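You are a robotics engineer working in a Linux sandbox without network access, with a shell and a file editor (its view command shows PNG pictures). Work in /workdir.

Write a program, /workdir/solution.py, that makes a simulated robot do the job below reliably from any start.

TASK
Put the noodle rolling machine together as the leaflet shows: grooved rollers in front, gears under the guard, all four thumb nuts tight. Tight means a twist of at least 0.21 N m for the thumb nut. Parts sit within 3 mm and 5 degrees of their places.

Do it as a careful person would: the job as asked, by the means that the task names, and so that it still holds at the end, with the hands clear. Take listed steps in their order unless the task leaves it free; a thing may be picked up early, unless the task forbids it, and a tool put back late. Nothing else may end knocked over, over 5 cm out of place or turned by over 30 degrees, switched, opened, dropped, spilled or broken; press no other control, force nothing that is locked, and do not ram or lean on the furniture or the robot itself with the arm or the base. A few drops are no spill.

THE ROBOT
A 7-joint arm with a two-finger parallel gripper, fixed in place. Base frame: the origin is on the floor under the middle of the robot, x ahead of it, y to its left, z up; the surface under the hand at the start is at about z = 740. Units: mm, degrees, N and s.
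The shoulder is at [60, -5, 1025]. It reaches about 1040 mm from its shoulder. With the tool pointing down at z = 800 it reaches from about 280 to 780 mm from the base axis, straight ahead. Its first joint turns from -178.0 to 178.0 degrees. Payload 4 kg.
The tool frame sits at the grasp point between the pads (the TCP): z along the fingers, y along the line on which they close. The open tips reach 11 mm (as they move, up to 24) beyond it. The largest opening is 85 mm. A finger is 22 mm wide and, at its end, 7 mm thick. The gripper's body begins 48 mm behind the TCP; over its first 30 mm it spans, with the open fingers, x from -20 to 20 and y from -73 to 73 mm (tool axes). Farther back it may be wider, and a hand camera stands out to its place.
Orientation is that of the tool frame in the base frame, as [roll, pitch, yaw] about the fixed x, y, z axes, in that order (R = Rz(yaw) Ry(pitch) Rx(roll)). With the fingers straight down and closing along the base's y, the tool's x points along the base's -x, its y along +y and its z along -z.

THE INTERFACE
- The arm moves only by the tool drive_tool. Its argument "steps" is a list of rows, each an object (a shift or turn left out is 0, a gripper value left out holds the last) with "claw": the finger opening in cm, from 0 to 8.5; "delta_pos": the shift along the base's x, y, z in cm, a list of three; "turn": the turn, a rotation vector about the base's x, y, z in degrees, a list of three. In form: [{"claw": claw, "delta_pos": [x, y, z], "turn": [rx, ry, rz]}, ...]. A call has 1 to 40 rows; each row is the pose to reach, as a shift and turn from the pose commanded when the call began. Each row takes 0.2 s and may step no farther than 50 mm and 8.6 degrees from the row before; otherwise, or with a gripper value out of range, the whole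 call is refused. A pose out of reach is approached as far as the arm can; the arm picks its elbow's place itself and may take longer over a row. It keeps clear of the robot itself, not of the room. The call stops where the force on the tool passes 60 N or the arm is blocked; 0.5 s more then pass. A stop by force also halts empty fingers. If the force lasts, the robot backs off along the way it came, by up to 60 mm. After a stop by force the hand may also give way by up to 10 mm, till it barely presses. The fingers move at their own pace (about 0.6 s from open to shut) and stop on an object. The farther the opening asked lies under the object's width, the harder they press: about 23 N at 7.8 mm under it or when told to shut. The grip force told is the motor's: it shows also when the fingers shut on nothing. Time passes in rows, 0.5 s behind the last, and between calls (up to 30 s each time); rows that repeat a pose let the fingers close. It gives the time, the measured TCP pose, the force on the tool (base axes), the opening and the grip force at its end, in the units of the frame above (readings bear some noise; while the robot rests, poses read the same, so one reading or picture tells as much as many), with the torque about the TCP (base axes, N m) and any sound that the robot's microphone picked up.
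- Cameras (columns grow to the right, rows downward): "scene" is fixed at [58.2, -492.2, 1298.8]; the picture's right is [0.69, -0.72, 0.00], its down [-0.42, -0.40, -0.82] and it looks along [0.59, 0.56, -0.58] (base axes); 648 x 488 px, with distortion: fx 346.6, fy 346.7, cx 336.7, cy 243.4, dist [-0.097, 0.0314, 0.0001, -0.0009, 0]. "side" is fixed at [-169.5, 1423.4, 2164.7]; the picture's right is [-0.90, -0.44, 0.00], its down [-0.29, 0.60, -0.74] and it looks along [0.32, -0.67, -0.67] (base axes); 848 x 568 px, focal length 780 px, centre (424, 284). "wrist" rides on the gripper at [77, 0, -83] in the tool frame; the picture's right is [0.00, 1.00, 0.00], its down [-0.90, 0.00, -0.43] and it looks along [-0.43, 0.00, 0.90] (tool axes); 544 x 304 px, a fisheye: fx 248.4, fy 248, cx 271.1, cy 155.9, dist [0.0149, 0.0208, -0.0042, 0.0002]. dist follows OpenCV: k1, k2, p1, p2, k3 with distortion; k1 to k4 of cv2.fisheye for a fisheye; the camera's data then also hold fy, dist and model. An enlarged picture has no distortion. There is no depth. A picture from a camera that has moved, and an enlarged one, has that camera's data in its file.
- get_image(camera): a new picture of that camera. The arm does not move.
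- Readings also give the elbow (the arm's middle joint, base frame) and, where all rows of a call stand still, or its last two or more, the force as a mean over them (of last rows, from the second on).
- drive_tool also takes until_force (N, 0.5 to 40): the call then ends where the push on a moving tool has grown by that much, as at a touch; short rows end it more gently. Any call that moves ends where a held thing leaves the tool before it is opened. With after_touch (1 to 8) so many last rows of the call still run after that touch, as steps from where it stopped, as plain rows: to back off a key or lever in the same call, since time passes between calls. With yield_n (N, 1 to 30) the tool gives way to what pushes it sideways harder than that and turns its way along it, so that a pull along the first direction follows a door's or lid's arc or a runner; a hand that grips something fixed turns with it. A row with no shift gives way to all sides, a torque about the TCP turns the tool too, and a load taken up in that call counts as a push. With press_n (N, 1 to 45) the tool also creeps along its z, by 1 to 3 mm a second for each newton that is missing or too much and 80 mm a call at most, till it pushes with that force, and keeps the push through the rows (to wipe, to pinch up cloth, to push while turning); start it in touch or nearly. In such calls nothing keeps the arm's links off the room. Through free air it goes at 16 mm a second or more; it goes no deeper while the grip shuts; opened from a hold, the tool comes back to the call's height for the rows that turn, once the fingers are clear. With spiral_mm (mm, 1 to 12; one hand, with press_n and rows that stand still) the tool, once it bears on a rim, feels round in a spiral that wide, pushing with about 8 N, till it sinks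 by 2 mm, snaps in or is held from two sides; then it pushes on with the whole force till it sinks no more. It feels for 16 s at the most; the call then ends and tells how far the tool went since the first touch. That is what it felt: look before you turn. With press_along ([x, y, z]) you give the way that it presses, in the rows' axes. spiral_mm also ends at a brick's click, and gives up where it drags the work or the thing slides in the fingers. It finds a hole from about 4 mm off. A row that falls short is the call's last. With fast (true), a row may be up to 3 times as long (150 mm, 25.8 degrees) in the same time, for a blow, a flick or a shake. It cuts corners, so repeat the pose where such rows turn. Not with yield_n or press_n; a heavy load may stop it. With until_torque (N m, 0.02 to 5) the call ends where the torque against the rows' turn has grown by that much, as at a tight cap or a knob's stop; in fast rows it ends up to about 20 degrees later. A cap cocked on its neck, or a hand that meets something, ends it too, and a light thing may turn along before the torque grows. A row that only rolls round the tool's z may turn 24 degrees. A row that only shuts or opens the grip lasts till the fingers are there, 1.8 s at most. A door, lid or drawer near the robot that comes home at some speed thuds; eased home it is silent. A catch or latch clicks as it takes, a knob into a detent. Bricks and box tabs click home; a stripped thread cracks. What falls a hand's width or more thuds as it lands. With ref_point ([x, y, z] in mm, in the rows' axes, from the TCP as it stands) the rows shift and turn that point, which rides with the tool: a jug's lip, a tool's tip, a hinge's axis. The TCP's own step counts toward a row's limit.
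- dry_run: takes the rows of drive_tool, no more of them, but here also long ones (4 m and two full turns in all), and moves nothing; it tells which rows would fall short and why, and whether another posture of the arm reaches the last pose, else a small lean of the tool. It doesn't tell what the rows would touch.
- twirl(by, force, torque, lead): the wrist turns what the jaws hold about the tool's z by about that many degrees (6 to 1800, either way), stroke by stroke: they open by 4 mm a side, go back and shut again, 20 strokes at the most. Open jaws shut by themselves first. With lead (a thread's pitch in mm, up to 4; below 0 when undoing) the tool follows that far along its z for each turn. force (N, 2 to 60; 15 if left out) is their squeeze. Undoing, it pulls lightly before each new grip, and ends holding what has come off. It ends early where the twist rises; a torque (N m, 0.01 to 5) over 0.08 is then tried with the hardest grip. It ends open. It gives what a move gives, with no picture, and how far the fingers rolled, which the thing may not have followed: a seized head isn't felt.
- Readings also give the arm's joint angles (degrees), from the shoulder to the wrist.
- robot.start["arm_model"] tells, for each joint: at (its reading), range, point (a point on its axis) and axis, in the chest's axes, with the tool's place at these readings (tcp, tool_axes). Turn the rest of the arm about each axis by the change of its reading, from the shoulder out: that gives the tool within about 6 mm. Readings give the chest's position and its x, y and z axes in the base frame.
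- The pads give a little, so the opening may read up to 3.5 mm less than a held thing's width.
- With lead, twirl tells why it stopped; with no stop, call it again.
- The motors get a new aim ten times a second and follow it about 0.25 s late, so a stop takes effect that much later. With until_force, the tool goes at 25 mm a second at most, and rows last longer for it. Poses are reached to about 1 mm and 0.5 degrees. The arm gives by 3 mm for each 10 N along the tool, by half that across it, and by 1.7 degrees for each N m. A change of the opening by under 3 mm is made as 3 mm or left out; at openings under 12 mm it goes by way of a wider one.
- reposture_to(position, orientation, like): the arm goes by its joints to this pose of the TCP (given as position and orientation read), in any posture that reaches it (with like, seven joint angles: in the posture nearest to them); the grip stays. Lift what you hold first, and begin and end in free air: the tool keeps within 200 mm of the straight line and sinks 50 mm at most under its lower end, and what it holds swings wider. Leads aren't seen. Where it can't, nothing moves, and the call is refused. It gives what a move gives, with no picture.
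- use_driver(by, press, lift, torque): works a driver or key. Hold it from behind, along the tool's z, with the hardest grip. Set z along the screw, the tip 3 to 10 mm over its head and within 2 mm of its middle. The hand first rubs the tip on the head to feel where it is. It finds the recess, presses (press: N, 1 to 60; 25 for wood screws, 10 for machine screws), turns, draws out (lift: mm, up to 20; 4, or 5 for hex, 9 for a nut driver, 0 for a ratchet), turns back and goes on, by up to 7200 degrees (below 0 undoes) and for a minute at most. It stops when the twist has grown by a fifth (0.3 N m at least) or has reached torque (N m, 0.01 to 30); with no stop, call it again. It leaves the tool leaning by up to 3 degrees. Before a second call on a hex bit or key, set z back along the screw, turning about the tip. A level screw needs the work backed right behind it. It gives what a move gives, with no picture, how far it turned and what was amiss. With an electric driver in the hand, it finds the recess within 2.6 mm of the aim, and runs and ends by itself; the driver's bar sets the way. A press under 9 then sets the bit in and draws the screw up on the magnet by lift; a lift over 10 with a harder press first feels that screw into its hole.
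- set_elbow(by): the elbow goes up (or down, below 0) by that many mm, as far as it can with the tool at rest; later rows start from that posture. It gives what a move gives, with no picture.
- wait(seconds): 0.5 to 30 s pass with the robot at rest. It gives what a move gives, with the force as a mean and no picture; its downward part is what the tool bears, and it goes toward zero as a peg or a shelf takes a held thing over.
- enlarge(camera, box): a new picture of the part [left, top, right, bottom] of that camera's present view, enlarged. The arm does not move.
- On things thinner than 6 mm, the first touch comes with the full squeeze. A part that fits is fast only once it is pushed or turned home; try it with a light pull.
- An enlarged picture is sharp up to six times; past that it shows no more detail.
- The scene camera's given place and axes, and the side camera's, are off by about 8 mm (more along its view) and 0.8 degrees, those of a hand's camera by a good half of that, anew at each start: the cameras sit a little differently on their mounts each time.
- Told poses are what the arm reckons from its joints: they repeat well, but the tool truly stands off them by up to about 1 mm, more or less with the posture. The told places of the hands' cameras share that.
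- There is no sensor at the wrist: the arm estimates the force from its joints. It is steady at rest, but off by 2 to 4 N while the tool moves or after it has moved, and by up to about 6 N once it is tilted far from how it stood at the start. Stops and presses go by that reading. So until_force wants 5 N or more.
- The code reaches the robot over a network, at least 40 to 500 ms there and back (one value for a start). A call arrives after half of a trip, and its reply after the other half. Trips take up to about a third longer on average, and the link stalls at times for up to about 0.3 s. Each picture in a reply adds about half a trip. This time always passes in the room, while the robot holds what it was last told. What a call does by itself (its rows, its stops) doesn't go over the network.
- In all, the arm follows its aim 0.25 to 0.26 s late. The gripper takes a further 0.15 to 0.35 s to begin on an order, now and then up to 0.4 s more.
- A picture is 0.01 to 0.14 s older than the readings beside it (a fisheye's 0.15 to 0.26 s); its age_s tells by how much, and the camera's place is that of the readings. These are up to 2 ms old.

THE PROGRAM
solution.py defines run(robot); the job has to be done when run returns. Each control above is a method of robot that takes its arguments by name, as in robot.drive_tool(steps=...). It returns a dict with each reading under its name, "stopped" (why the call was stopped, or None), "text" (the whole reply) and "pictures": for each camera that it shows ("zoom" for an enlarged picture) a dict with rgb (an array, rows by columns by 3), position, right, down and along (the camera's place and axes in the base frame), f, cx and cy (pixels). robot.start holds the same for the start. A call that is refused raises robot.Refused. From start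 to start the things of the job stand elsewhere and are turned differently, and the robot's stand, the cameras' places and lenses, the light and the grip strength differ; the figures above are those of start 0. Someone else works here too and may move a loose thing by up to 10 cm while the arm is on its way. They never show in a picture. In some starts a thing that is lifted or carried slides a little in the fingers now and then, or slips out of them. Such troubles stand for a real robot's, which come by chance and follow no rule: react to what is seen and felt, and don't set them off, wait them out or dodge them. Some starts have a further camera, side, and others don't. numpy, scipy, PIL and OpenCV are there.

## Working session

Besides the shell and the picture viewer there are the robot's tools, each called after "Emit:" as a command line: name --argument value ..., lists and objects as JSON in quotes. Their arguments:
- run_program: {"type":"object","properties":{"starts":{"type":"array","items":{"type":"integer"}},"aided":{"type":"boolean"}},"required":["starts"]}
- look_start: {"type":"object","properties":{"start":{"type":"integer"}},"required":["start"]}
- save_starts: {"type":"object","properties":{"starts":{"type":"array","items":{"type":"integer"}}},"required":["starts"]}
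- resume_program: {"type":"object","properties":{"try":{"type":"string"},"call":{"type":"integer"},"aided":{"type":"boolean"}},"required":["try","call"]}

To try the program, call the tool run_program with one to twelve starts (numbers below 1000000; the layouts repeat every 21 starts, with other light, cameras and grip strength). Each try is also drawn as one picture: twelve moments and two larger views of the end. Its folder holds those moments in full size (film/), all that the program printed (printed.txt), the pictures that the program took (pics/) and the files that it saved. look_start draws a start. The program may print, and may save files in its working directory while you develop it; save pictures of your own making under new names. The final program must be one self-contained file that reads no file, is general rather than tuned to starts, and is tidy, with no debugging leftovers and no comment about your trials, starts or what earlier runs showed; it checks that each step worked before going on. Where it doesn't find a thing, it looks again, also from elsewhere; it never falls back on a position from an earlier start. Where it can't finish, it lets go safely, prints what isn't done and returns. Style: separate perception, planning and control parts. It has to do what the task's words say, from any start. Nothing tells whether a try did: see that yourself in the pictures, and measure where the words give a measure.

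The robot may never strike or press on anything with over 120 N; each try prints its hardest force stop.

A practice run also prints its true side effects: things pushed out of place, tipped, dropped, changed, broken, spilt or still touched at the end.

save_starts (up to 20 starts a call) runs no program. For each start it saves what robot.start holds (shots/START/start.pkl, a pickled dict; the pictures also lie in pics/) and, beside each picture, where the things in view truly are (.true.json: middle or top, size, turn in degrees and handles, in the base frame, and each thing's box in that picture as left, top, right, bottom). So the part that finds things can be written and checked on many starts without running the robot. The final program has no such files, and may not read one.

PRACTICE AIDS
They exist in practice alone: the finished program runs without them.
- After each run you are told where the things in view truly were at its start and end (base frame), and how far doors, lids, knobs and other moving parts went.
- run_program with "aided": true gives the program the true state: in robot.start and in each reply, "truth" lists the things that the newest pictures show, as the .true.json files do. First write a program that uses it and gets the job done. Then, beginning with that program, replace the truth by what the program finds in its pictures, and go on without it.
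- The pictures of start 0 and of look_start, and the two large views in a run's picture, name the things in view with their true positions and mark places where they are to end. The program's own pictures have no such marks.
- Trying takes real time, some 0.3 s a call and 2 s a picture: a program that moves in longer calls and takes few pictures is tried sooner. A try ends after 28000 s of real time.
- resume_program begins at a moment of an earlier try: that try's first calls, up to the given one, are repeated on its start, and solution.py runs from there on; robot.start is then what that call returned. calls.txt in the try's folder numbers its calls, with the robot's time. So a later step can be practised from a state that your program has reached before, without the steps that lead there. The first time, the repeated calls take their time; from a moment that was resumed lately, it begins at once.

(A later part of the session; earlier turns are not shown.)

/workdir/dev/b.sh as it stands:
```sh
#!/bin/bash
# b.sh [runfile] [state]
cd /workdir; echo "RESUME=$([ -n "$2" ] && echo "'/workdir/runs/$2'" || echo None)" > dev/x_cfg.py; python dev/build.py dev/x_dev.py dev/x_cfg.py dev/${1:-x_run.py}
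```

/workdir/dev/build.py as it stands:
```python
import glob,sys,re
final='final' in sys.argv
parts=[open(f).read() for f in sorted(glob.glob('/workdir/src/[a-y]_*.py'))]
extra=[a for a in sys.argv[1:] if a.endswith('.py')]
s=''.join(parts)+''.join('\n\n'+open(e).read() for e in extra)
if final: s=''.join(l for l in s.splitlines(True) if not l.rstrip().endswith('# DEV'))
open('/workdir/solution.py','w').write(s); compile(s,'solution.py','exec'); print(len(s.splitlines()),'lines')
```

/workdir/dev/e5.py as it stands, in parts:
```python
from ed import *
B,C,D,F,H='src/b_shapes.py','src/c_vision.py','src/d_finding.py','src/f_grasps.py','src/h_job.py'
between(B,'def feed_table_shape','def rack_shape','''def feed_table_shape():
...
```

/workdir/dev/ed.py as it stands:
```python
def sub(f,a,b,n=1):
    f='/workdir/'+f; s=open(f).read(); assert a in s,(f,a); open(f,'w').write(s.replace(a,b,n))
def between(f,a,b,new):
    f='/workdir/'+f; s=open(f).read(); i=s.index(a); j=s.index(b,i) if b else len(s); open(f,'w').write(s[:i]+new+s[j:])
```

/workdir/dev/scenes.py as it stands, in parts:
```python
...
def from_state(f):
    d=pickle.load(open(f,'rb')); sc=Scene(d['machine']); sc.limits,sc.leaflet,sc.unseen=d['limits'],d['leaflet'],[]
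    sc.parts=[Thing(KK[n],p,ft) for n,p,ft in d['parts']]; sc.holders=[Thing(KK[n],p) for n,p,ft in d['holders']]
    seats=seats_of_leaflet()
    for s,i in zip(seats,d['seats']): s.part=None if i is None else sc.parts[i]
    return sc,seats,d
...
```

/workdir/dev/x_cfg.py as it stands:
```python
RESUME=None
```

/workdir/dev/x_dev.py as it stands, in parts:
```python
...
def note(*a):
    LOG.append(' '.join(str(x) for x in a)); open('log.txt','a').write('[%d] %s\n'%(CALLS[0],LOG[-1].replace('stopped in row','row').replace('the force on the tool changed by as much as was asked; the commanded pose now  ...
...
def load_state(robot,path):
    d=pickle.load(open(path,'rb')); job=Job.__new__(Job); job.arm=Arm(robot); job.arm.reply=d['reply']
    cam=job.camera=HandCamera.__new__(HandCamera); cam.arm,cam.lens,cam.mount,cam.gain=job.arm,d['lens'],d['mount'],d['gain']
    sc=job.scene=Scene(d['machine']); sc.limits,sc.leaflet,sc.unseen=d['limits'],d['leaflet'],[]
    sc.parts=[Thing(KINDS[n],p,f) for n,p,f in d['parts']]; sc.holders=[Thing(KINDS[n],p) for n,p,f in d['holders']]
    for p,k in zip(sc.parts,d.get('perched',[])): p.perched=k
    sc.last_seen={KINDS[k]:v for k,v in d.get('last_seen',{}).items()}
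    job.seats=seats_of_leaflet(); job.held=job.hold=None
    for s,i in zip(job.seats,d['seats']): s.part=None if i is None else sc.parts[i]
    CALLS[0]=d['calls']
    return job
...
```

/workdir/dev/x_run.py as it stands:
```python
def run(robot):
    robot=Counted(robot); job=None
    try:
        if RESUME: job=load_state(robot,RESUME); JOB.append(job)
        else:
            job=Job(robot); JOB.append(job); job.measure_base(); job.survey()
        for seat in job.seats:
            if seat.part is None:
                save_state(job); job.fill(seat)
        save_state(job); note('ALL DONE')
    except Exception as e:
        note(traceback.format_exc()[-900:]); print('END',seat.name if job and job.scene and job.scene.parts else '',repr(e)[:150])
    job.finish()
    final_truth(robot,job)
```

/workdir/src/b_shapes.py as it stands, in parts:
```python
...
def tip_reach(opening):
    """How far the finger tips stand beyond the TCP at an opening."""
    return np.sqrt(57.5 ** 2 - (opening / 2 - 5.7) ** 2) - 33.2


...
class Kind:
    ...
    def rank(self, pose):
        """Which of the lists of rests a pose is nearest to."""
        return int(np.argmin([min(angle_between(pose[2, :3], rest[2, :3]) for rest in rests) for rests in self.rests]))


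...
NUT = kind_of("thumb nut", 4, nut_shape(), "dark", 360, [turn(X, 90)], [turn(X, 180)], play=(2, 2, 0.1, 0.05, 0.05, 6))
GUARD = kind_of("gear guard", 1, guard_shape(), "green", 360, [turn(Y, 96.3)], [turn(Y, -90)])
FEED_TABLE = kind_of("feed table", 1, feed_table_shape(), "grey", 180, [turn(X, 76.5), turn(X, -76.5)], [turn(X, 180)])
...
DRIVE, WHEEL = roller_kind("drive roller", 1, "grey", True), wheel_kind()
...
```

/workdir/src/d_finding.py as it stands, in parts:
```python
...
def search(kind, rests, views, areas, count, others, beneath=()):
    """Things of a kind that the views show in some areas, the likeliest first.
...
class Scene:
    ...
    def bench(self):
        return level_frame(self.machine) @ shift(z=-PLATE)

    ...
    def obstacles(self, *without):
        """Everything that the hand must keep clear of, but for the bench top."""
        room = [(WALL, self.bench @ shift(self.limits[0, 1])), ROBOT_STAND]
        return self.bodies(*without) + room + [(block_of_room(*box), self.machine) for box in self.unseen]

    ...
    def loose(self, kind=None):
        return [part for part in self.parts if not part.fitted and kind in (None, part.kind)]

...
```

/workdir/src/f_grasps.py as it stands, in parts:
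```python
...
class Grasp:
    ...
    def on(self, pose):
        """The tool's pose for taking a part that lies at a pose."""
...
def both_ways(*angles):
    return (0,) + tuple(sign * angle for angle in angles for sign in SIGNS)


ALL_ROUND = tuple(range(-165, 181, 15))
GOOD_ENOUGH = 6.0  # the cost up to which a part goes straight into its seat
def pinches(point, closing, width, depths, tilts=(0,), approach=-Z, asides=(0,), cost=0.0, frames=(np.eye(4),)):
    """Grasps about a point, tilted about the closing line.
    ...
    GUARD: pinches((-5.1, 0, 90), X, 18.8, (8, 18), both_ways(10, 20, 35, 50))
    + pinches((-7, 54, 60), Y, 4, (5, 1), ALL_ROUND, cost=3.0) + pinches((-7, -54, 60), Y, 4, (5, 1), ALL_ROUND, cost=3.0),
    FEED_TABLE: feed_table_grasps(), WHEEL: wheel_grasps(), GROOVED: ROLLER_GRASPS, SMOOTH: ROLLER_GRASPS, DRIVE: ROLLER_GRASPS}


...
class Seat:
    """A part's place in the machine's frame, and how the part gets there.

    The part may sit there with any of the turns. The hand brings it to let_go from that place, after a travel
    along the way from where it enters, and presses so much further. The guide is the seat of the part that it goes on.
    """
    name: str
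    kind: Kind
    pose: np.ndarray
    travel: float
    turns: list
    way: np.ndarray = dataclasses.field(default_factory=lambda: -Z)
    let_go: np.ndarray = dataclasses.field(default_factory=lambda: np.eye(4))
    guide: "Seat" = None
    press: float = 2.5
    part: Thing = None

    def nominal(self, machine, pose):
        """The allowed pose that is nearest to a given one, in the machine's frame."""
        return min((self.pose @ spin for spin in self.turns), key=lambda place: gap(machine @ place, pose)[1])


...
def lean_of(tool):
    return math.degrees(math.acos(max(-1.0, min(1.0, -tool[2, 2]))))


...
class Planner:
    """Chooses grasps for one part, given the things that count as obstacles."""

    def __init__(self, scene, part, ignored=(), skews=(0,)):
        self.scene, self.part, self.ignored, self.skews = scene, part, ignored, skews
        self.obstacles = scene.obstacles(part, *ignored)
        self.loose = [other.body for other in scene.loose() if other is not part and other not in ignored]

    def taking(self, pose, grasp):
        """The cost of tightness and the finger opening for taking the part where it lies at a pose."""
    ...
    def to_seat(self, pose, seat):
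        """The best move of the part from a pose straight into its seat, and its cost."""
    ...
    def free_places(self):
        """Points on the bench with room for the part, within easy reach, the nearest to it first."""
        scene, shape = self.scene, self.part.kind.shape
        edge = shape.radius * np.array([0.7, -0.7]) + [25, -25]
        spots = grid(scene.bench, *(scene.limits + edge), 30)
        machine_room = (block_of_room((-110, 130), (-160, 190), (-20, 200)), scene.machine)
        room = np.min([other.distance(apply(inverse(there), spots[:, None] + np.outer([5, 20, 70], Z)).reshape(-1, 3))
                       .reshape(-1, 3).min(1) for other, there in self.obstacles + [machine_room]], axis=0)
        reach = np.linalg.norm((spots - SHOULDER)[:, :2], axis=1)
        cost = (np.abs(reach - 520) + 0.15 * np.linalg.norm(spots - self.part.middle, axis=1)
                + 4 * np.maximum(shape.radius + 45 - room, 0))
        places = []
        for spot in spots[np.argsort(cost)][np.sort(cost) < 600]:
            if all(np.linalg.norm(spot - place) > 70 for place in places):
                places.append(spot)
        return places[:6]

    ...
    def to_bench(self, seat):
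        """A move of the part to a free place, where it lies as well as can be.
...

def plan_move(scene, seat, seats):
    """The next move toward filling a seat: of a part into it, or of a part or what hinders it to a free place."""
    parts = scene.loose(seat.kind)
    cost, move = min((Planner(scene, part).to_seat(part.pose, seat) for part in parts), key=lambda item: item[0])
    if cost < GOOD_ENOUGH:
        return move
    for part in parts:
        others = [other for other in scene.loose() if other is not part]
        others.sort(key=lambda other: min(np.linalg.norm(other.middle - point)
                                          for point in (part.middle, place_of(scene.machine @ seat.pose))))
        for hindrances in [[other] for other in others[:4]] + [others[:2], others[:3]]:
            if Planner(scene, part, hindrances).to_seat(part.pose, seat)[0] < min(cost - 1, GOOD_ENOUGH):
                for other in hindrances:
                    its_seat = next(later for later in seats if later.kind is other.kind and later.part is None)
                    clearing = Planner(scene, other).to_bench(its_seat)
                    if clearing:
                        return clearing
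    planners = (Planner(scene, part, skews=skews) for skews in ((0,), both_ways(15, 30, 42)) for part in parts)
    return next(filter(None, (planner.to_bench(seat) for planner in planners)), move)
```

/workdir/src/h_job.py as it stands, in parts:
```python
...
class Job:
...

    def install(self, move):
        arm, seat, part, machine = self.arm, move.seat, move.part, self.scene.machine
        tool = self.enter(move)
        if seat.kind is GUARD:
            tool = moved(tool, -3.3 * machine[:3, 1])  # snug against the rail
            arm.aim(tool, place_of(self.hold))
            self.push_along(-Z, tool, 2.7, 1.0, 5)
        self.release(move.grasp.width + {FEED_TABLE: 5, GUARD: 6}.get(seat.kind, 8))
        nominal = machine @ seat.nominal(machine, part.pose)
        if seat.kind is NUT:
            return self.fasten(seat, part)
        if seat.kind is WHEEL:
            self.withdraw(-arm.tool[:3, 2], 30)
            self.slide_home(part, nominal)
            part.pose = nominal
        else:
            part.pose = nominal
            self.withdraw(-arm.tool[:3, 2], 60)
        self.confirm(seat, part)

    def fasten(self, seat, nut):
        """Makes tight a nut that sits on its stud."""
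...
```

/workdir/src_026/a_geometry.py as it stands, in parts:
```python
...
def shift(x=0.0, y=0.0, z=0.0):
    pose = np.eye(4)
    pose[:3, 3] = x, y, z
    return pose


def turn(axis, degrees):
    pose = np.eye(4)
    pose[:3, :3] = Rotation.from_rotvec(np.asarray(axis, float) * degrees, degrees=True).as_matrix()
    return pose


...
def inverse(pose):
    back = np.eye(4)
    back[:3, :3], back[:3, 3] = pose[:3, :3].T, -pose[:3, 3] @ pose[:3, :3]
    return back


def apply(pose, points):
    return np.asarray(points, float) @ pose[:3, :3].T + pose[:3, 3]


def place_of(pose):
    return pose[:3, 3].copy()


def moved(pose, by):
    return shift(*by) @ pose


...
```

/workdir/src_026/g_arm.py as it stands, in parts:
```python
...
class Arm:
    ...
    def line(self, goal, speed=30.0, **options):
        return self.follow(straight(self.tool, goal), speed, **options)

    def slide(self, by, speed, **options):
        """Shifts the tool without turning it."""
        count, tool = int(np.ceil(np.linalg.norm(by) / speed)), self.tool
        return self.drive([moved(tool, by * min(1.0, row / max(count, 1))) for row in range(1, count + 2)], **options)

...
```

View /workdir/pics/a.png

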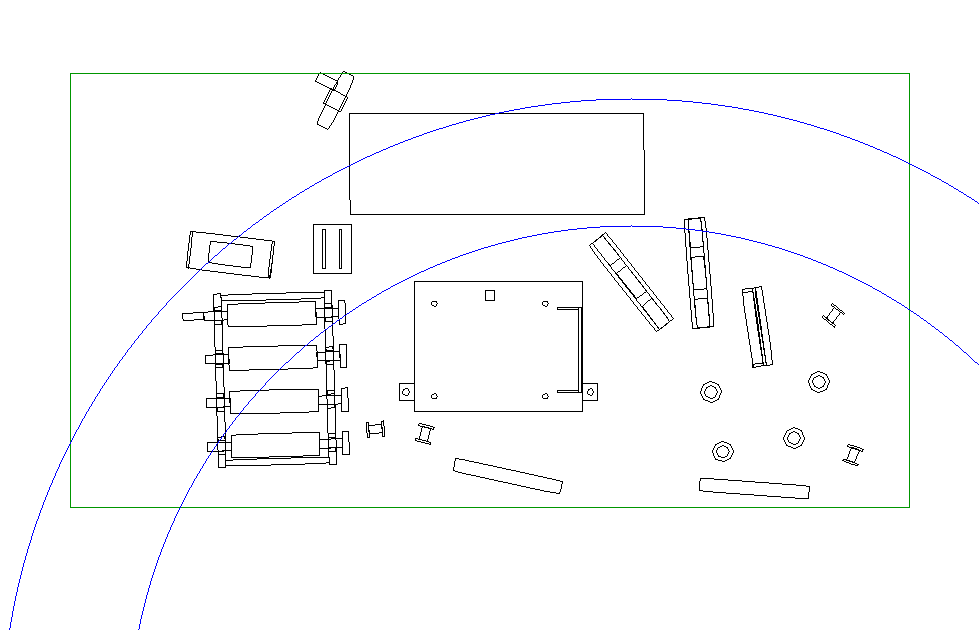

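```bash
cd /workdir/dev; export OMP_NUM_THREADS=1; cp -r ../src ../src_027; cat > e6.py <<'E'
from ed import *
sub('src/b_shapes.py','''"green", 360, [turn(Y, 96.3)], [turn(Y, -90)])''','''"green", 360, [turn(Y, 96.3), turn(X, 90), turn(X, -90)], [turn(Y, -90)])''')
sub('src/f_grasps.py','''    + pinches((-7, 54, 60), Y, 4, (5, 1), ALL_ROUND, cost=3.0) + pinches((-7, -54, 60), Y, 4, (5, 1), ALL_ROUND, cost=3.0),
''','''    + pinches((-7, 54, 60), Y, 4, (5, 1), ALL_ROUND, cost=3.0) + pinches((-7, -54, 60), Y, 4, (5, 1), ALL_ROUND, cost=3.0)
    + pinches((9.5, 0, 2), Z, 3.9, (3.5, -1, -3.5, -6), both_ways(15, 30, 45), -X, cost=5.0),
''')
sub('src/f_grasps.py','''    def __init__(self, scene, part, ignored=(), skews=(0,)):
        self.scene, self.part, self.ignored, self.skews = scene, part, ignored, skews
''','''    def __init__(self, scene, part, ignored=(), skews=(0,), shunned=()):
        self.scene, self.part, self.ignored, self.skews, self.shunned = scene, part, ignored, skews, shunned
''')
sub('src/f_grasps.py','''    """Chooses grasps for one part, given the things that count as obstacles."""''','''    """Chooses moves for one part. Some loose parts may be ignored as obstacles, and some points shunned as places."""''')
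sub('src/f_grasps.py','''                + 4 * np.maximum(shape.radius + 45 - room, 0))
''','''                + 4 * np.maximum(shape.radius + 45 - room, 0)
                + sum(4 * np.maximum(shape.radius + 200 - np.linalg.norm(spots - point, axis=1), 0) for point in self.shunned))
''')
between('src/f_grasps.py','def plan_move(',None,'''def hindrances(scene, part, seat, most):
    """The loose parts without which a part would go into its seat at less than some cost; none if that doesn't help."""
    def helps(ignored):
        return Planner(scene, part, ignored).to_seat(part.pose, seat)[0] < most

    ends = np.array([part.middle, place_of(scene.machine @ seat.pose)])
    near = sorted((other for other in scene.loose() if other is not part),
                  key=lambda other: np.linalg.norm(other.middle - ends, axis=1).min())[:5]
    if not helps(near):
        return []
    for other in near[::-1]:
        if helps([rest for rest in near if rest is not other]):
            near.remove(other)
    return near


def plan_move(scene, seat, seats):
    """The next move toward filling a seat: of a part into it, or of a part or what hinders it to a free place."""
    parts = scene.loose(seat.kind)
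    cost, move = min((Planner(scene, part).to_seat(part.pose, seat) for part in parts), key=lambda item: item[0])
    if cost < GOOD_ENOUGH + max(seat.detours - 3, 0):
        return move
    seat.detours += 1
    hindered = [(part, hindrances(scene, part, seat, min(cost - 1, GOOD_ENOUGH))) for part in parts]
    for part, others in sorted(hindered, key=lambda item: len(item[1])):
        for other in others:
            its_seat = next(later for later in seats if later.kind is other.kind and later.part is None)
            clearing = Planner(scene, other, shunned=[part.middle]).to_bench(its_seat)
            if clearing:
                return clearing
    planners = (Planner(scene, part, skews=skews) for skews in ((0,), both_ways(15, 30, 42)) for part in parts)
    return next(filter(None, (planner.to_bench(seat) for planner in planners)), move)
''')
sub('src/f_grasps.py','''    part: Thing = None

    def nominal''','''    part: Thing = None
    detours: int = 0

    def nominal''')
sub('src/h_job.py','''    def install(self, move):''','''    def ease_upright(self, goal):
        """Lets the guard, which leans on the inner finger, down along that finger's tip; falling upright, it would skid."""
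        arm = self.arm
        inner = -np.sign(arm.tool[:3, 1] @ goal[:3, 0])
        tip = np.array([0, inner * arm.opening / 2, tip_reach(arm.opening)])
        tool = turn(goal[:3, 1], 16) @ arm.tool
        end = apply(goal, (-15.5, apply(inverse(goal) @ arm.tool, tip)[1], 90))
        arm.line(moved(tool, end - apply(tool, tip)), 3.0, until_force=6)
        note('  eased', apply(inverse(goal) @ arm.tool, tip), arm.force, arm.reply['stopped'])  # DEV
        arm.slide(12 * Z, 2.0)

    def install(self, move):''')
sub('src/h_job.py','''            return self.fasten(seat, part)
        if seat.kind is WHEEL:''','''            return self.fasten(seat, part)
        if seat.kind is GUARD:
            self.ease_upright(nominal)
        if seat.kind is WHEEL:''')
E
python e6.py; cat > t_g.py <<'E'
from t_plan import *
sc,seats,d=from_state(sorted(glob.glob('/workdir/runs/027_start6/s/*.pkl'),key=lambda f:int(os.path.basename(f)[:-4]))[-1])
g=sc.loose(GUARD)[0]; seat=seats[-2]
for yaw in (128,38,-52,-142,83,173):
  for xy in ((446,-674),(300,-500)):
    g.pose=shift(*xy,sc.bench[2,3])@turn(Z,yaw)@GUARD.rests[2][0]; seat.detours=0; out=f'{yaw} {xy}'
    for k in range(5):
        t0=time.time(); m=plan_move(sc,seat,seats)
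        if m is None: out+=' NONE'; break
        out+=f' [w{m.grasp.width:.0f} c{m.grasp.cost:.1f} sk{m.grasp.skew} lean {lean_of(m.grasp.on(m.part.pose)):.0f}/{lean_of(m.goal@m.grasp.tool):.0f} rank {GUARD.rank(m.goal)} {m.part.kind.name if m.part is not g else ""} {"seat" if m.seat else ""} {time.time()-t0:.0f}s]'
        if m.seat: break
        m.part.pose=m.goal
    print(out,flush=True)
E
(timeout 550 python t_g.py > o1.txt 2>&1 &); timeout 550 python t_plan.py 15 17 18 4 > o2.txt 2>&1; cat o1.txt o2.txt
```

```text
128 (446, -674) [w4 c7.4 sk15 lean 15/75 rank 1   1s] [w19 c0.0 sk0 lean 40/50 rank 0   0s] [w19 c0.0 sk0 lean 0/6 rank 0  seat 0s]
128 (300, -500) [w4 c5.5 sk0 lean 15/75 rank 1   1s] [w19 c0.0 sk0 lean 40/50 rank 0   0s] [w19 c0.0 sk0 lean 0/6 rank 0  seat 0s]
38 (446, -674) [w4 c5.8 sk0 lean 30/60 rank 1   1s] [w19 c0.0 sk0 lean 40/50 rank 0   0s] [w19 c0.0 sk0 lean 0/6 rank 0  seat 0s]
38 (300, -500) [w4 c5.5 sk0 lean 15/75 rank 1   1s] [w19 c0.0 sk0 lean 40/50 rank 0   0s] [w19 c0.0 sk0 lean 0/6 rank 0  seat 0s]
-52 (446, -674) [w4 c10.8 sk-42 lean 45/45 rank 1   1s] [w19 c0.0 sk0 lean 40/50 rank 0   0s] [w19 c0.0 sk0 lean 0/6 rank 0  seat 0s]
-52 (300, -500) [w4 c5.5 sk0 lean 15/75 rank 1   1s] [w19 c0.0 sk0 lean 40/50 rank 0   0s] [w19 c0.0 sk0 lean 0/6 rank 0  seat 0s]
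-142 (446, -674) [w4 c5.5 sk0 lean 30/60 rank 1   0s] [w19 c0.0 sk0 lean 40/50 rank 0   0s] [w19 c0.0 sk0 lean 0/6 rank 0  seat 0s]
-142 (300, -500) [w4 c5.5 sk0 lean 15/75 rank 1   1s] [w19 c0.0 sk0 lean 40/50 rank 0   0s] [w19 c0.0 sk0 lean 0/6 rank 0  seat 0s]
83 (446, -674) [w4 c5.5 sk0 lean 30/60 rank 1   1s] [w19 c0.0 sk0 lean 40/50 rank 0   0s] [w19 c0.0 sk0 lean 0/6 rank 0  seat 0s]
83 (300, -500) [w4 c5.5 sk0 lean 15/75 rank 1   1s] [w19 c0.0 sk0 lean 40/50 rank 0   0s] [w19 c0.0 sk0 lean 0/6 rank 0  seat 0s]
173 (446, -674) [w4 c5.8 sk0 lean 45/45 rank 1   1s] [w19 c0.0 sk0 lean 40/50 rank 0   0s] [w19 c0.0 sk0 lean 0/6 rank 0  seat 0s]
173 (300, -500) [w4 c5.5 sk0 lean 15/75 rank 1   1s] [w19 c0.0 sk0 lean 40/50 rank 0   0s] [w19 c0.0 sk0 lean 0/6 rank 0  seat 0s]
15:  [left frame: side frame->bench w18+14 c0.0 sk0 lean 10/10 4s] [left frame: hand wheel->bench w16+14 c0.0 sk0 lean 6/15 2s] [feed table: feed table->bench w53+14 c0.0 sk0 lean 60/60 1s] [feed table:  w53+14 c0.0 sk0 lean 30/30 0s] [gear guard: gear guard->bench w19+14 c0.0 sk0 lean 20/20 0s] [hand wheel:  w16+14 c0.0 sk0 lean 30/0 0s]
17:  [left frame: feed table->bench w53+14 c2.5 sk0 lean 0/0 1s] [drive roller:  w32+14 c0.8 sk0 lean 24/0 0s] [feed table:  w53+14 c0.0 sk0 lean 30/30 0s] [gear guard: gear guard->bench w19+43 c5.2 sk-42 lean 35/35 0s] [hand wheel:  w16+14 c0.0 sk0 lean 22/0 0s]
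18:  [rear right block missing] [feed table: feed table->bench w53+14 c0.0 sk0 lean 45/45 1s] [feed table:  w53+14 c0.0 sk0 lean 30/30 0s] [hand wheel: hand wheel->bench w24+14 c2.4 sk0 lean 37/41 2s]
4:  [rear left block:  w25+9 c0.0 sk0 lean 0/0 2s] [rear right block: hand wheel->bench w16+14 c0.0 sk0 lean 5/5 3s] [feed table: feed table->bench w3+14 c5.5 sk0 lean 30/30 0s] [feed table:  w53+14 c0.0 sk0 lean 30/30 0s] [gear guard: gear guard->bench w19+14 c0.0 sk0 lean 20/20 0s]
```

```bash
cd /workdir/runs; for s in 0 4 6 14 17 18; do echo == $s; python - <<E
import re
out=[];cur=None
for l in open('027_start$s/log.txt'):
    if 'nut <-' in l: cur=[]; out.append(cur)
    m=re.search(r'stroke (\d+) .* F \[.*?\] \[(.*?)\]',l)
    if m: cur.append('%s'%m[2].split(',')[2].strip())
    m=re.search(r'knurl (\S+)',l)
    if m: cur.append('k'+m[1])
for c in out: print(' '.join(c[6:]))
E
grep -m3 closed 027_start$s/log.txt | cut -c1-40; done
```

```text
== 0
0.14 0.12 0.09 -0.02 0.06 k12.4 0.33 k3.9 0.19 k0.9 0.14 k1.5
0.2 0.07 0.14 0.18 0.14 k-0.9 0.21 k-2.4 0.3 k-4.4
0.13 0.17 0.09 0.22 0.13 k11.3 0.11 k2.0 0.15 k2.4 0.1 k2.3
0.1 0.2 0.05 0.05 0.11 k1.4 0.28 k-1.5 0.42 k-0.5
[48]   closed 18.0 22.6 [ 0.17 -0.08 -0.
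[66]   closed 18.0 22.8 [ 0.66  0.3  -0.
[87]   closed 31.5 22.9 [ 0.54 -0.1   0.
== 4

-0.17 -0.09 -0.02 -0.15 -0.06 k3.0 0.01 k-0.6 0.02 k-3.4
0.03 -0.09 -0.14 -0.26 -0.04 k1.3 0.12 k-4.9 0.0 k-6.4 -0.12 k-6.8
-0.03 -0.1 -0.07 -0.11 -0.16 k12.0 -0.03 k-0.1 0.0 k1.2 0.1 k0.2
-0.08 -0.07 0.01 -0.05 -0.02 k4.9 0.31 k-1.3 0.09 k-4.7 0.13 k-4.2
[48]   closed 17.9 23.8 [ 0.22  0.39 -0.
[66]   closed 17.9 23.4 [-0.01 -0.19  0.
[88]   closed 31.7 24.2 [-0.56 -0.27 -0.
== 6
-0.14 -0.06 0.02 0.01 -0.02 k10.0 0.27 k6.8 0.26 k4.8
-0.04 -0.12 -0.1 -0.09 -0.06 k8.2 0.11 k-8.5 0.02 k-7.2 0.14 k-9.5
-0.01 -0.08 -0.01 0.03 -0.11 k-4.8 0.14 k11.4 0.17 k10.0 0.04 k9.2
-0.18 -0.13 -0.14 -0.03 -0.05 k-4.5 -0.1 k9.4 -0.18 k3.7 -0.09 k5.9 0.12 k3.3
[51]   closed 18.0 36.1 [-0.18  0.14 -0.
[74]   closed 18.0 35.6 [ 0.06 -0.22 -0.
[97]   closed 31.7 35.6 [ 0.57 -0.22  0.
== 14
-0.1 0.04 0.12 -0.02 -0.27 k-0.0 0.41 k-8.7 0.14 k-9.6 0.21 k-10.5
-0.21 -0.16 -0.07 0.01 -0.15 k-8.1 0.41 k4.0 0.19 k3.5 0.27 k2.5
-0.04 -0.17 -0.04 0.1 -0.05 k-7.5 0.24 k11.1 0.41 k10.3 0.13 k10.0
-0.14 -0.01 0.03 -0.22 -0.21 k-6.3 -0.04 k6.7 0.28 k5.9 0.26 k5.4
[45]   closed 23.9 37.2 [ 0.01 -0.58 -0.
[60]   closed 17.9 36.3 [-0.03 -0.28 -0.
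[82]   closed 17.9 36.6 [-0.02 -0.27  0.
== 17
0.02 0.04 0.01 -0.19 0.01 k-5.1 0.07 k5.1 0.6 k4.4 0.14 k3.5
-0.01 0.01 0.03 -0.08 -0.03 k10.2 0.09 k-1.0 -0.09 k-1.2 0.01 k-2.9
0.0 0.14 -0.04 0.0 0.03 k-2.3 0.16 k-7.7 0.03 k-10.4 0.14 k-9.8
0.01 0.01 -0.04 -0.17 0.08 k-6.0 0.0 k3.7 0.09 k3.4 0.13 k2.5
[47]   closed 52.8 33.0 [ 0.18 -0.49  0.
[61]   closed 17.8 32.9 [ 0.55 -0.05  1.
[81]   closed 17.8 33.2 [-0.52  0.23  0.
== 18
0.1 -0.01 -0.03 0.12 0.07 k9.3 0.12 k5.3 0.14 k6.0 0.13 k5.2
0.03 0.1 0.0 0.01 0.08 k2.3 -0.01 k3.5 0.13 k-0.0
0.06 0.08 0.15 0.03 0.02 k6.5 0.01 k2.5 0.2 k2.5
-0.07 -0.09 -0.04 -0.01 0.21 k7.0 0.11 k-1.2 0.24 k-1.9 -0.05 k-3.6
[49]   closed 18.0 27.2 [ 0.48 -0.01  0.
[68]   closed 18.0 26.3 [-0.14 -0.16  0.
[88]   closed 31.6 26.6 [ 0.13 -0.    0.
```

```bash
cd /workdir/dev; python - <<'E'
from ed import *
sub('dev/x_dev.py',"job.arm.reply=d['reply']","job.arm.reply=robot.start if 'joint angles' in robot.start else d['reply']")
E
ls ../runs/027_start6/s; sed -n 550,560p ../runs/027_start6/calls.txt | cut -c1-150; ./b.sh x_run.py 027_start6/s/543.pkl
```

```text
113.pkl
131.pkl
152.pkl
173.pkl
194.pkl
211.pkl
228.pkl
246.pkl
262.pkl
280.pkl
328.pkl
382.pkl
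44.pkl
441.pkl
500.pkl
543.pkl
68.pkl
91.pkl
550 1308.1 s drive_tool
551 1309.7 s drive_tool
552 1310.8 s drive_tool
553 1316.9 s drive_tool
554 1317.7 s set_elbow
555 1317.8 s enlarge
556 1322.5 s drive_tool
557 1323.3 s set_elbow
558 1323.4 s enlarge
559 1326.5 s drive_tool
560 1329.7 s drive_tool
2442 lines
```

```bash
cd /workdir; cat dev/x_exp.py | head -60; grep -l twirl runs/*/calls.txt | head -20
```

```text
def twist_now(arm,n):
    v=[]
    for i in range(n): arm.reply=arm.robot.wait(seconds=0.5); v.append(arm.reply['torque'][2])
    return np.round(v,2)
def run(robot):
    robot=Counted(robot); job=load_state(robot,RESUME); arm=job.arm
    seat=next(s for s in job.seats if s.part is None)
    c=apply(job.scene.machine,place_of(seat.pose))
    t=moved(turn(Z,70)@OUTWARD,c+[0,0,2+tip_reach(29)])
    arm.aim(t,np.zeros(3)); arm.raise_elbow()
    for k,limit in enumerate((None,None,None,None,0.25,0.25,0.35,0.35,0.45,0.45,0.6)):
        a=twist_now(arm,1); arm.set_opening(0); t0=arm.tool
        arm.drive([arm.tool@turn(Z,j) for j in np.arange(1,12)*1.2],**({'until_torque':limit} if limit else {}))
        first=arm.reply['torque'][2]; st=arm.reply['stopped']; g=gap(t0,arm.tool)[1]; b=twist_now(arm,3)
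        arm.set_opening(36); note(limit,'before',a,'end',first,b,'open',twist_now(arm,1),'turned %.1f %.1f'%(g,gap(t0,arm.tool)[1]),bool(st))
runs/015_start1/calls.txt
runs/017_start1/calls.txt
runs/018_start1/calls.txt
runs/019_start1/calls.txt
runs/020_start1/calls.txt
runs/021_start1/calls.txt
```

Emit:
resume_program --try "027_start6" --call 556 --aided true

```text
start 6: the program ran to its end; ended at 1405 s after 41 calls; force stops 0; side effects: none; picture: runs/028_start6/film.png
truly, at the start (base frame, mm): side frame middle [446.0, -495.0, 787.0], turned 102.0 degrees; clamp bar middle [188.0, -317.0, 746.0], turned -46.0 degrees; side frame middle [297.0, -513.0, 787.0], turned -128.0 degrees; clamp bar middle [235.0, -406.0, 746.0], turned -56.0 degrees; grooved roller middle [569.0, 19.0, 764.0], turned -137.0 degrees; grooved roller middle [611.0, -27.0, 764.0], turned -137.0 degrees; smooth roller middle [653.0, -73.0, 764.0], turned -137.0 degrees; drive roller middle [706.0, -108.0, 764.0], turned -137.0 degrees; bearing block middle [18.0, -518.0, 751.0], turned -15.0 degrees; bearing block middle [145.0, -571.0, 751.0], turned 70.0 degrees; bearing block middle [328.0, -238.0, 751.0], turned -105.0 degrees; bearing block middle [218.0, -593.0, 751.0], turned 3.0 degrees; gear guard middle [402.0, -691.0, 786.0], turned 121.0 degrees; feed table middle [897.0, -236.0, 771.0], turned 38.0 degrees; hand wheel middle [766.0, -219.0, 786.0], turned -135.0 degrees; thumb nut middle [129.0, -431.0, 747.0], turned -116.0 degrees
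truly, at the end (base frame, mm): side frame middle [439.0, -338.0, 801.0], turned 45.0 degrees; clamp bar middle [440.0, -339.0, 854.0], turned -135.0 degrees; side frame middle [551.0, -227.0, 801.0], turned -135.0 degrees; clamp bar middle [552.0, -227.0, 854.0], turned -135.0 degrees; grooved roller middle [471.0, -264.0, 788.0], turned -135.0 degrees; grooved roller middle [471.0, -265.0, 819.0], turned -135.0 degrees; smooth roller middle [513.0, -307.0, 788.0], turned -135.0 degrees; drive roller middle [525.0, -296.0, 820.0], turned -135.0 degrees; bearing block middle [418.0, -317.0, 836.0], turned 45.0 degrees; bearing block middle [572.0, -249.0, 836.0], turned 45.0 degrees; bearing block middle [461.0, -360.0, 836.0], turned 45.0 degrees; bearing block middle [530.0, -205.0, 836.0], turned 44.0 degrees; gear guard middle [456.0, -674.0, 754.0], turned 136.0 degrees; feed table middle [550.0, -337.0, 785.0], turned -135.0 degrees; hand wheel middle [766.0, -219.0, 786.0], turned -135.0 degrees; thumb nut middle [486.0, -385.0, 868.0], turned -73.0 degrees
Trying again: the gear guard isn't where it was.
Trying again: the grasp on the gear guard failed.
Trying again: the grasp on the gear guard failed.
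END gear guard Impasse('no way is found to fetch the gear guard')
```

```bash
cd /workdir/runs; cut -c1-220 028_start6/log.txt | head -50; ls 028_start6/d; tail -22 028_start6/q.txt | cut -c1-200; for r in 017 018 019 020 021 022; do grep -h "before" ${r}_start*/log.txt | head -12| cut -c1-150; done
```

```text
[543] gear guard <- gear guard [ 402.08 -692.03  785.61] bench w 18.8 53.8 lean 35 skew 30 t 1322.5
[546]   see gear guard 0.18 [ 9.99 -0.83  0.02  0.02  0.    5.08]
[546] SETBACK the gear guard isn't where it was
[552]   found gear guard [ 446.07 -674.68  753.79] 2 False m97
[552]   review [ 402.08 -692.03  785.61] missing []
[552] gear guard <- gear guard [ 446.07 -674.68  753.79] bench w 3.9 28.4 lean 15 skew 15 t 1339.6
[555]   see gear guard 0.78 [-0.08  0.49  0.58 -0.05 -0.02  0.  ]
[557]   at grasp [ 0.25  0.42 -0.36 -0.17 -0.4  -0.07] None
[558]   closed 0.0 26.7 [-1.08  1.09 -3.94 -0.24 -0.1   0.03] [1.3 0.3 6.8]
[560] SETBACK the grasp on the gear guard failed
[566]   found gear guard [ 451.4  -677.2   753.84] 2 False m97
[566]   review [ 445.98 -675.47  753.69] missing []
[566] gear guard <- gear guard [ 451.4  -677.2   753.84] bench w 3.9 28.4 lean 15 skew 15 t 1369.1
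[569]   see gear guard 0.83 [-0.18  0.62  0.11 -0.07 -0.06  0.03]
[571]   at grasp [ 0.51 -0.46 -0.18  0.02  0.07  0.02] None
[572]   closed 0.0 25.8 [-1.07  1.89 -4.11 -0.35 -0.03  0.11] [ 2.6 -1.2  5. ]
[574] SETBACK the grasp on the gear guard failed
[579]   found gear guard [ 455.59 -674.51  753.99] 2 False m93
[579]   review [ 450.94 -677.71  753.61] missing []
[579] Traceback (most recent call last):
  File "solution.py", line 2437, in run
    save_state(job); job.fill(seat)
                     ~~~~~~~~^^^^^^
  File "solution.py", line 2318, in fill
    self.advance(seat)
    ~~~~~~~~~~~~^^^^^^
  File "solution.py", line 2303, in advance
    raise Impasse(f"no way is found to fetch the {seat.name}")
<run_path>.Impasse: no way is found to fetch the gear guard

[584] TRUTH n=16 bias [-0.3  0.5  0.4] [('gear guard', [456.0, -674.0, 754.0]), ('hand wheel', [766.0, -219.0, 786.0])]
001_546_see.pkl
002_552_review.pkl
003_552_review.pkl
004_555_see.pkl
005_566_review.pkl
006_566_review.pkl
007_569_see.pkl
008_579_review.pkl
009_579_review.pkl
554 drive_tool t=1348.4 [438.2, -618.0, 868.0] [-179.7, 14.9, 51.3] q=[-54.1, 68.1, -8.4, 25.1, 22.5, 84.4, 100.6] el=[283.9, -318.9, 1183.2] F=[2.6, -1.1, 1.6] w=28.3 
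556 drive_tool t=1350.2 [432.7, -625.9, 833.2] [179.9, 15.4, 51.1] q=[-54.8, 69.2, -8.0, 29.1, 22.9, 78.9, 99.4] el=[282.0, -323.9, 1174.9] F=[1.4, -0.6, 2.2] w=28.3 
557 drive_tool t=1352.8 [425.7, -634.9, 790.5] [179.9, 15.4, 51.1] q=[-55.7, 72.1, -7.6, 30.4, 23.0, 74.7, 99.1] el=[280.9, -333.1, 1154.8] F=[1.8, -1.1, 0.7] w=28.3 
558 drive_tool t=1354.5 [426.0, -635.6, 794.3] [179.8, 15.1, 51.0] q=[-55.8, 72.1, -7.8, 29.8, 22.8, 75.3, 99.4] el=[280.1, -334.1, 1154.8] F=[1.3, 0.3, 6.8] w=0.0 
559 drive_tool t=1356.7 [426.0, -635.5, 794.3] [-180.0, 15.0, 51.0] q=[-55.8, 72.3, -7.8, 29.3, 22.7, 75.7, 99.6] el=[280.9, -334.0, 1154.1] F=[1.7, 0.2, 1.0] w=28.8 
560 drive_tool t=1358.5 [438.5, -618.8, 867.4] [179.9, 15.0, 51.0] q=[-54.0, 67.8, -7.8, 26.0, 22.1, 83.6, 100.3] el=[284.1, -318.1, 1185.0] F=[1.0, -0.5, 1.7] w=28.8 
561 drive_tool t=1359.7 [441.7, -614.9, 887.7] [179.9, 15.0, 51.0] q=[-53.5, 67.1, -7.8, 23.8, 21.9, 86.3, 100.8] el=[286.1, -313.9, 1189.0] F=[1.1, -0.6, 1.0] w=28.8 
562 drive_tool t=1364.9 [446.6, -604.4, 1004.6] [-179.6, -22.9, -90.6] q=[-45.8, 46.6, 15.2, 48.5, 2.1, 66.9, -36.5] el=[270.1, -223.9, 1312.9] F=[2.9, -0.7, 0.8] w=28.8 
563 set_elbow t=1365.8 [446.6, -604.4, 1004.3] [-179.6, -22.9, -90.6] q=[-45.8, 46.6, 15.2, 48.5, 2.1, 66.9, -36.5] el=[270.1, -223.9, 1312.9] F=[2.6, -0.6, 0.6] w=28.8 
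565 drive_tool t=1369.1 [385.1, -639.4, 1004.9] [179.8, -22.8, -30.0] q=[-73.1, 47.2, -10.5, 47.4, -6.2, 67.5, 38.5] el=[144.9, -296.2, 1311.0] F=[0.7, -1.8, 0.3] w=28.8 
567 drive_tool t=1373.3 [385.1, -639.3, 1005.0] [179.8, -22.8, -30.0] q=[-73.0, 47.2, -10.5, 47.4, -6.2, 67.5, 38.5] el=[144.9, -296.2, 1311.0] F=[0.6, -1.7, 0.1] w=28.8 
568 drive_tool t=1377.3 [440.0, -620.9, 867.3] [-179.9, 14.9, 54.0] q=[-54.6, 67.7, -10.2, 26.4, 24.0, 82.9, 102.7] el=[281.1, -320.0, 1185.9] F=[1.1, -0.9, 0.9] w=28.8 
570 drive_tool t=1379.0 [434.8, -628.9, 833.4] [180.0, 14.9, 54.0] q=[-55.4, 69.6, -10.0, 28.2, 24.1, 79.1, 102.3] el=[279.0, -328.0, 1172.1] F=[1.0, -1.1, 1.4] w=28.8 
571 drive_tool t=1381.6 [428.0, -637.6, 790.2] [-179.9, 14.9, 54.0] q=[-56.3, 72.6, -9.6, 29.5, 24.2, 74.8, 102.0] el=[277.8, -336.9, 1151.8] F=[2.4, 0.9, 0.6] w=28.8 
572 drive_tool t=1383.4 [429.6, -639.4, 794.4] [179.7, 15.0, 53.9] q=[-56.3, 72.4, -9.6, 29.0, 24.2, 75.0, 102.1] el=[278.0, -335.8, 1153.1] F=[2.6, -1.2, 5.0] w=0.0 
573 drive_tool t=1385.4 [429.6, -639.4, 794.4] [179.7, 15.0, 53.9] q=[-56.3, 72.4, -9.6, 29.1, 24.2, 75.0, 102.1] el=[278.0, -335.8, 1153.1] F=[2.2, -1.1, 0.5] w=28.8 
574 drive_tool t=1387.1 [440.5, -621.5, 867.7] [-179.9, 14.9, 54.1] q=[-54.5, 68.0, -9.6, 25.4, 23.4, 83.4, 103.1] el=[281.9, -320.1, 1183.1] F=[0.9, 0.5, 2.1] w=28.8 
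575 drive_tool t=1388.3 [443.8, -617.3, 887.3] [-179.9, 14.9, 54.0] q=[-53.9, 67.2, -9.5, 23.7, 23.3, 85.8, 103.5] el=[284.1, -316.0, 1189.2] F=[1.3, -1.2, 0.7] w=28.8 
576 drive_tool t=1393.7 [451.2, -606.9, 1004.5] [179.8, -22.9, -89.7] q=[-46.3, 47.6, 13.8, 46.2, 3.3, 68.3, -36.5] el=[272.2, -229.0, 1307.1] F=[2.2, -0.5, 1.4] w=28.8 
578 drive_tool t=1397.1 [389.3, -641.8, 1004.7] [179.9, -22.9, -30.2] q=[-73.8, 48.1, -13.7, 46.0, -3.2, 67.9, 36.7] el=[142.1, -301.8, 1306.9] F=[1.1, -1.5, 0.8] w=28.8 
580 drive_tool t=1401.2 [383.0, -637.8, 1023.3] [179.9, -22.9, -30.2] q=[-74.2, 46.8, -13.7, 45.3, -3.4, 70.0, 36.7] el=[137.9, -296.1, 1313.9] F=[0.7, -2.6, 1.4] w=28.8 
581 drive_tool t=1404.7 [342.0, -282.5, 1119.3] [-179.9, -0.3, -44.9] q=[-53.2, 11.8, -10.2, 79.9, 2.0, 88.1, -1.8] el=[107.0, -70.8, 1437.1] F=[0.4, 0.1, 1.1] w=28.8 
[338] None before [-0.03] end 0.3 [0.31 0.26 0.28] open [-0.06] turned 12.5 13.2 False
[346] None before [-0.06] end 0.14 [0.02 0.06 0.07] open [-0.08] turned 12.6 13.1 False
[354] None before [-0.08] end 0.0 [ 0.   -0.37 -0.31] open [-0.07] turned 13.3 13.1 False
[362] None before [-0.07] end 0.06 [-0.17 -0.08  0.07] open [-0.17] turned 12.5 13.3 False
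[370] 0.25 before [-0.17] end -0.13 [-0.12  0.03  0.29] open [0.02] turned 0.5 0.2 True
[378] 0.25 before [0.02] end 0.19 [ 0.19  0.17 -0.14] open [0.02] turned 13.1 13.4 False
[386] 0.35 before [0.03] end 0.34 [ 0.28  0.23 -0.06] open [-0.14] turned 12.3 13.0 False
[394] 0.35 before [-0.14] end -0.19 [ 0.03 -0.1  -0.01] open [-0.07] turned 0.2 0.3 True
[402] 0.45 before [-0.07] end 0.02 [ 0.14 -0.11  0.01] open [-0.01] turned 0.6 0.3 True
[410] 0.45 before [0.] end 0.16 [0.14 0.12 0.02] open [0.02] turned 12.8 13.2 False
[418] 0.6 before [0.02] end 0.27 [-0.01  0.19 -0.15] open [0.03] turned 12.9 13.4 False
```

```bash
cd /workdir/runs; for r in 015 016 017 018 019 020 021 022 023; do for d in ${r}_start*; do echo "== $d $(wc -l < $d/calls.txt)"; grep -hiE "twirl|twist|rolled|N m" $d/log.txt $d/printed.txt 2>/dev/null | head -8 | cut -c1-330; done; done
```

```text
== 015_start1 407
[305]   twirl [-65.7  79.2 145.8] {'stopped': None, 'time_s': 611.1, 'orientation': [-178.8, 0.6, 149.4], 'force': [-1.0, 0.5, -0.9], 'mean force': [-1.44, 1.06, -0.95], 'torque': [-0.17, -0.05, -0.02], 'gripper_width': 43.7, 'gripper_force': 0.2, 'joint angles': [63.4, 41.9, 80.7, 112.4, -44.3, 66.8, -175.4], 'fingers rolled': 
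[306]   twirl [-65.9  78.9 148.6] {'stopped': 'the grip shut on nothing', 'time_s': 670.1, 'orientation': [178.2, -0.1, -30.6], 'force': [-0.3, 0.4, -1.6], 'mean force': [-0.39, 0.42, -0.2], 'torque': [-0.04, -0.02, -0.05], 'gripper_width': 0.0, 'gripper_force': 22.3, 'joint angles': [34.5, 22.3, 28.9, 110.6, -11.6, 51.3, -30.5]
[326]   twirl [ 66.4   79.27 144.13] {'stopped': None, 'time_s': 765.3, 'orientation': [-179.1, -0.3, 169.2], 'force': [-0.4, 0.3, -1.7], 'mean force': [-0.37, 0.2, -1.66], 'torque': [-0.11, 0.08, -0.04], 'gripper_width': 43.7, 'gripper_force': 0.0, 'joint angles': [37.2, 42.3, 49.3, 86.1, -32.6, 67.4, -173.2], 'fingers rolled':
[327]   twirl [ 65.9   79.27 142.43] {'stopped': None, 'time_s': 838.4, 'orientation': [-179.1, -0.2, 168.8], 'force': [0.3, 0.3, -2.8], 'mean force': [0.22, 0.29, -2.72], 'torque': [-0.05, 0.18, 0.06], 'gripper_width': 42.5, 'gripper_force': 0.0, 'joint angles': [38.0, 42.9, 50.8, 86.4, -33.8, 67.5, -172.7], 'fingers rolled': 9
[328]   twirl [ 65.8   79.57 141.13] {'stopped': 'the twist at the wrist rose to the torque asked for', 'time_s': 900.7, 'orientation': [178.5, 0.8, -20.2], 'force': [0.5, -1.3, -1.8], 'mean force': [0.48, -1.33, -1.78], 'torque': [0.06, 0.19, -0.1], 'gripper_width': 42.5, 'gripper_force': 0.0, 'joint angles': [12.9, 36.3, 5.9, 
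[350]   twirl [-66.04 -78.1  144.88] {'stopped': None, 'time_s': 999.6, 'orientation': [-178.3, 1.0, 119.4], 'force': [-0.4, -0.3, -1.9], 'mean force': [-0.44, -0.28, -1.93], 'torque': [0.04, -0.07, -0.06], 'gripper_width': 43.2, 'gripper_force': 0.1, 'joint angles': [41.3, 49.2, 89.0, 112.4, -50.0, 73.8, -175.6], 'fingers rolle
[351]   twirl [-64.84 -78.1  148.08] {'stopped': 'it turns too hard, or the strokes slip, at about 0.05 N m', 'time_s': 1085.2, 'orientation': [-179.2, -1.5, -143.5], 'force': [-0.8, -0.2, -1.5], 'mean force': [-0.71, -0.19, -1.19], 'torque': [-0.08, -0.17, -0.19], 'gripper_width': 42.5, 'gripper_force': 0.0, 'joint angles': [31
[372]   twirl [ 66.26 -78.93 144.41] {'stopped': None, 'time_s': 1181.0, 'orientation': [-178.7, -1.0, 149.5], 'force': [-0.4, 0.7, -1.7], 'mean force': [-0.48, 0.61, -1.77], 'torque': [-0.04, 0.13, -0.13], 'gripper_width': 42.5, 'gripper_force': 0.1, 'joint angles': [21.5, 44.6, 54.4, 85.2, -36.0, 70.4, -172.7], 'fingers rolled
== 016_start1 299
  File "solution.py", line 1537, in must
== 017_start1 336
[320] tw [-65.7   80.3  138.69] [179.6, -2.7, -103.5] 734.3 the twist at the wrist rose to the torque asked for 11.0 2 42.7 [48.8, 27.7, 49.0, 111.4, -22.8, 53.0, -92.2]
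fingers rolled: 11.0
stopped: the twist at the wrist rose to the torque asked for
== 018_start1 474
== 019_start1 379
== 020_start1 372
== 021_start1 418
== 022_start1 694
== 023_start12 478
== 023_start3 469
== 023_start5 553
== 023_start9 512
```

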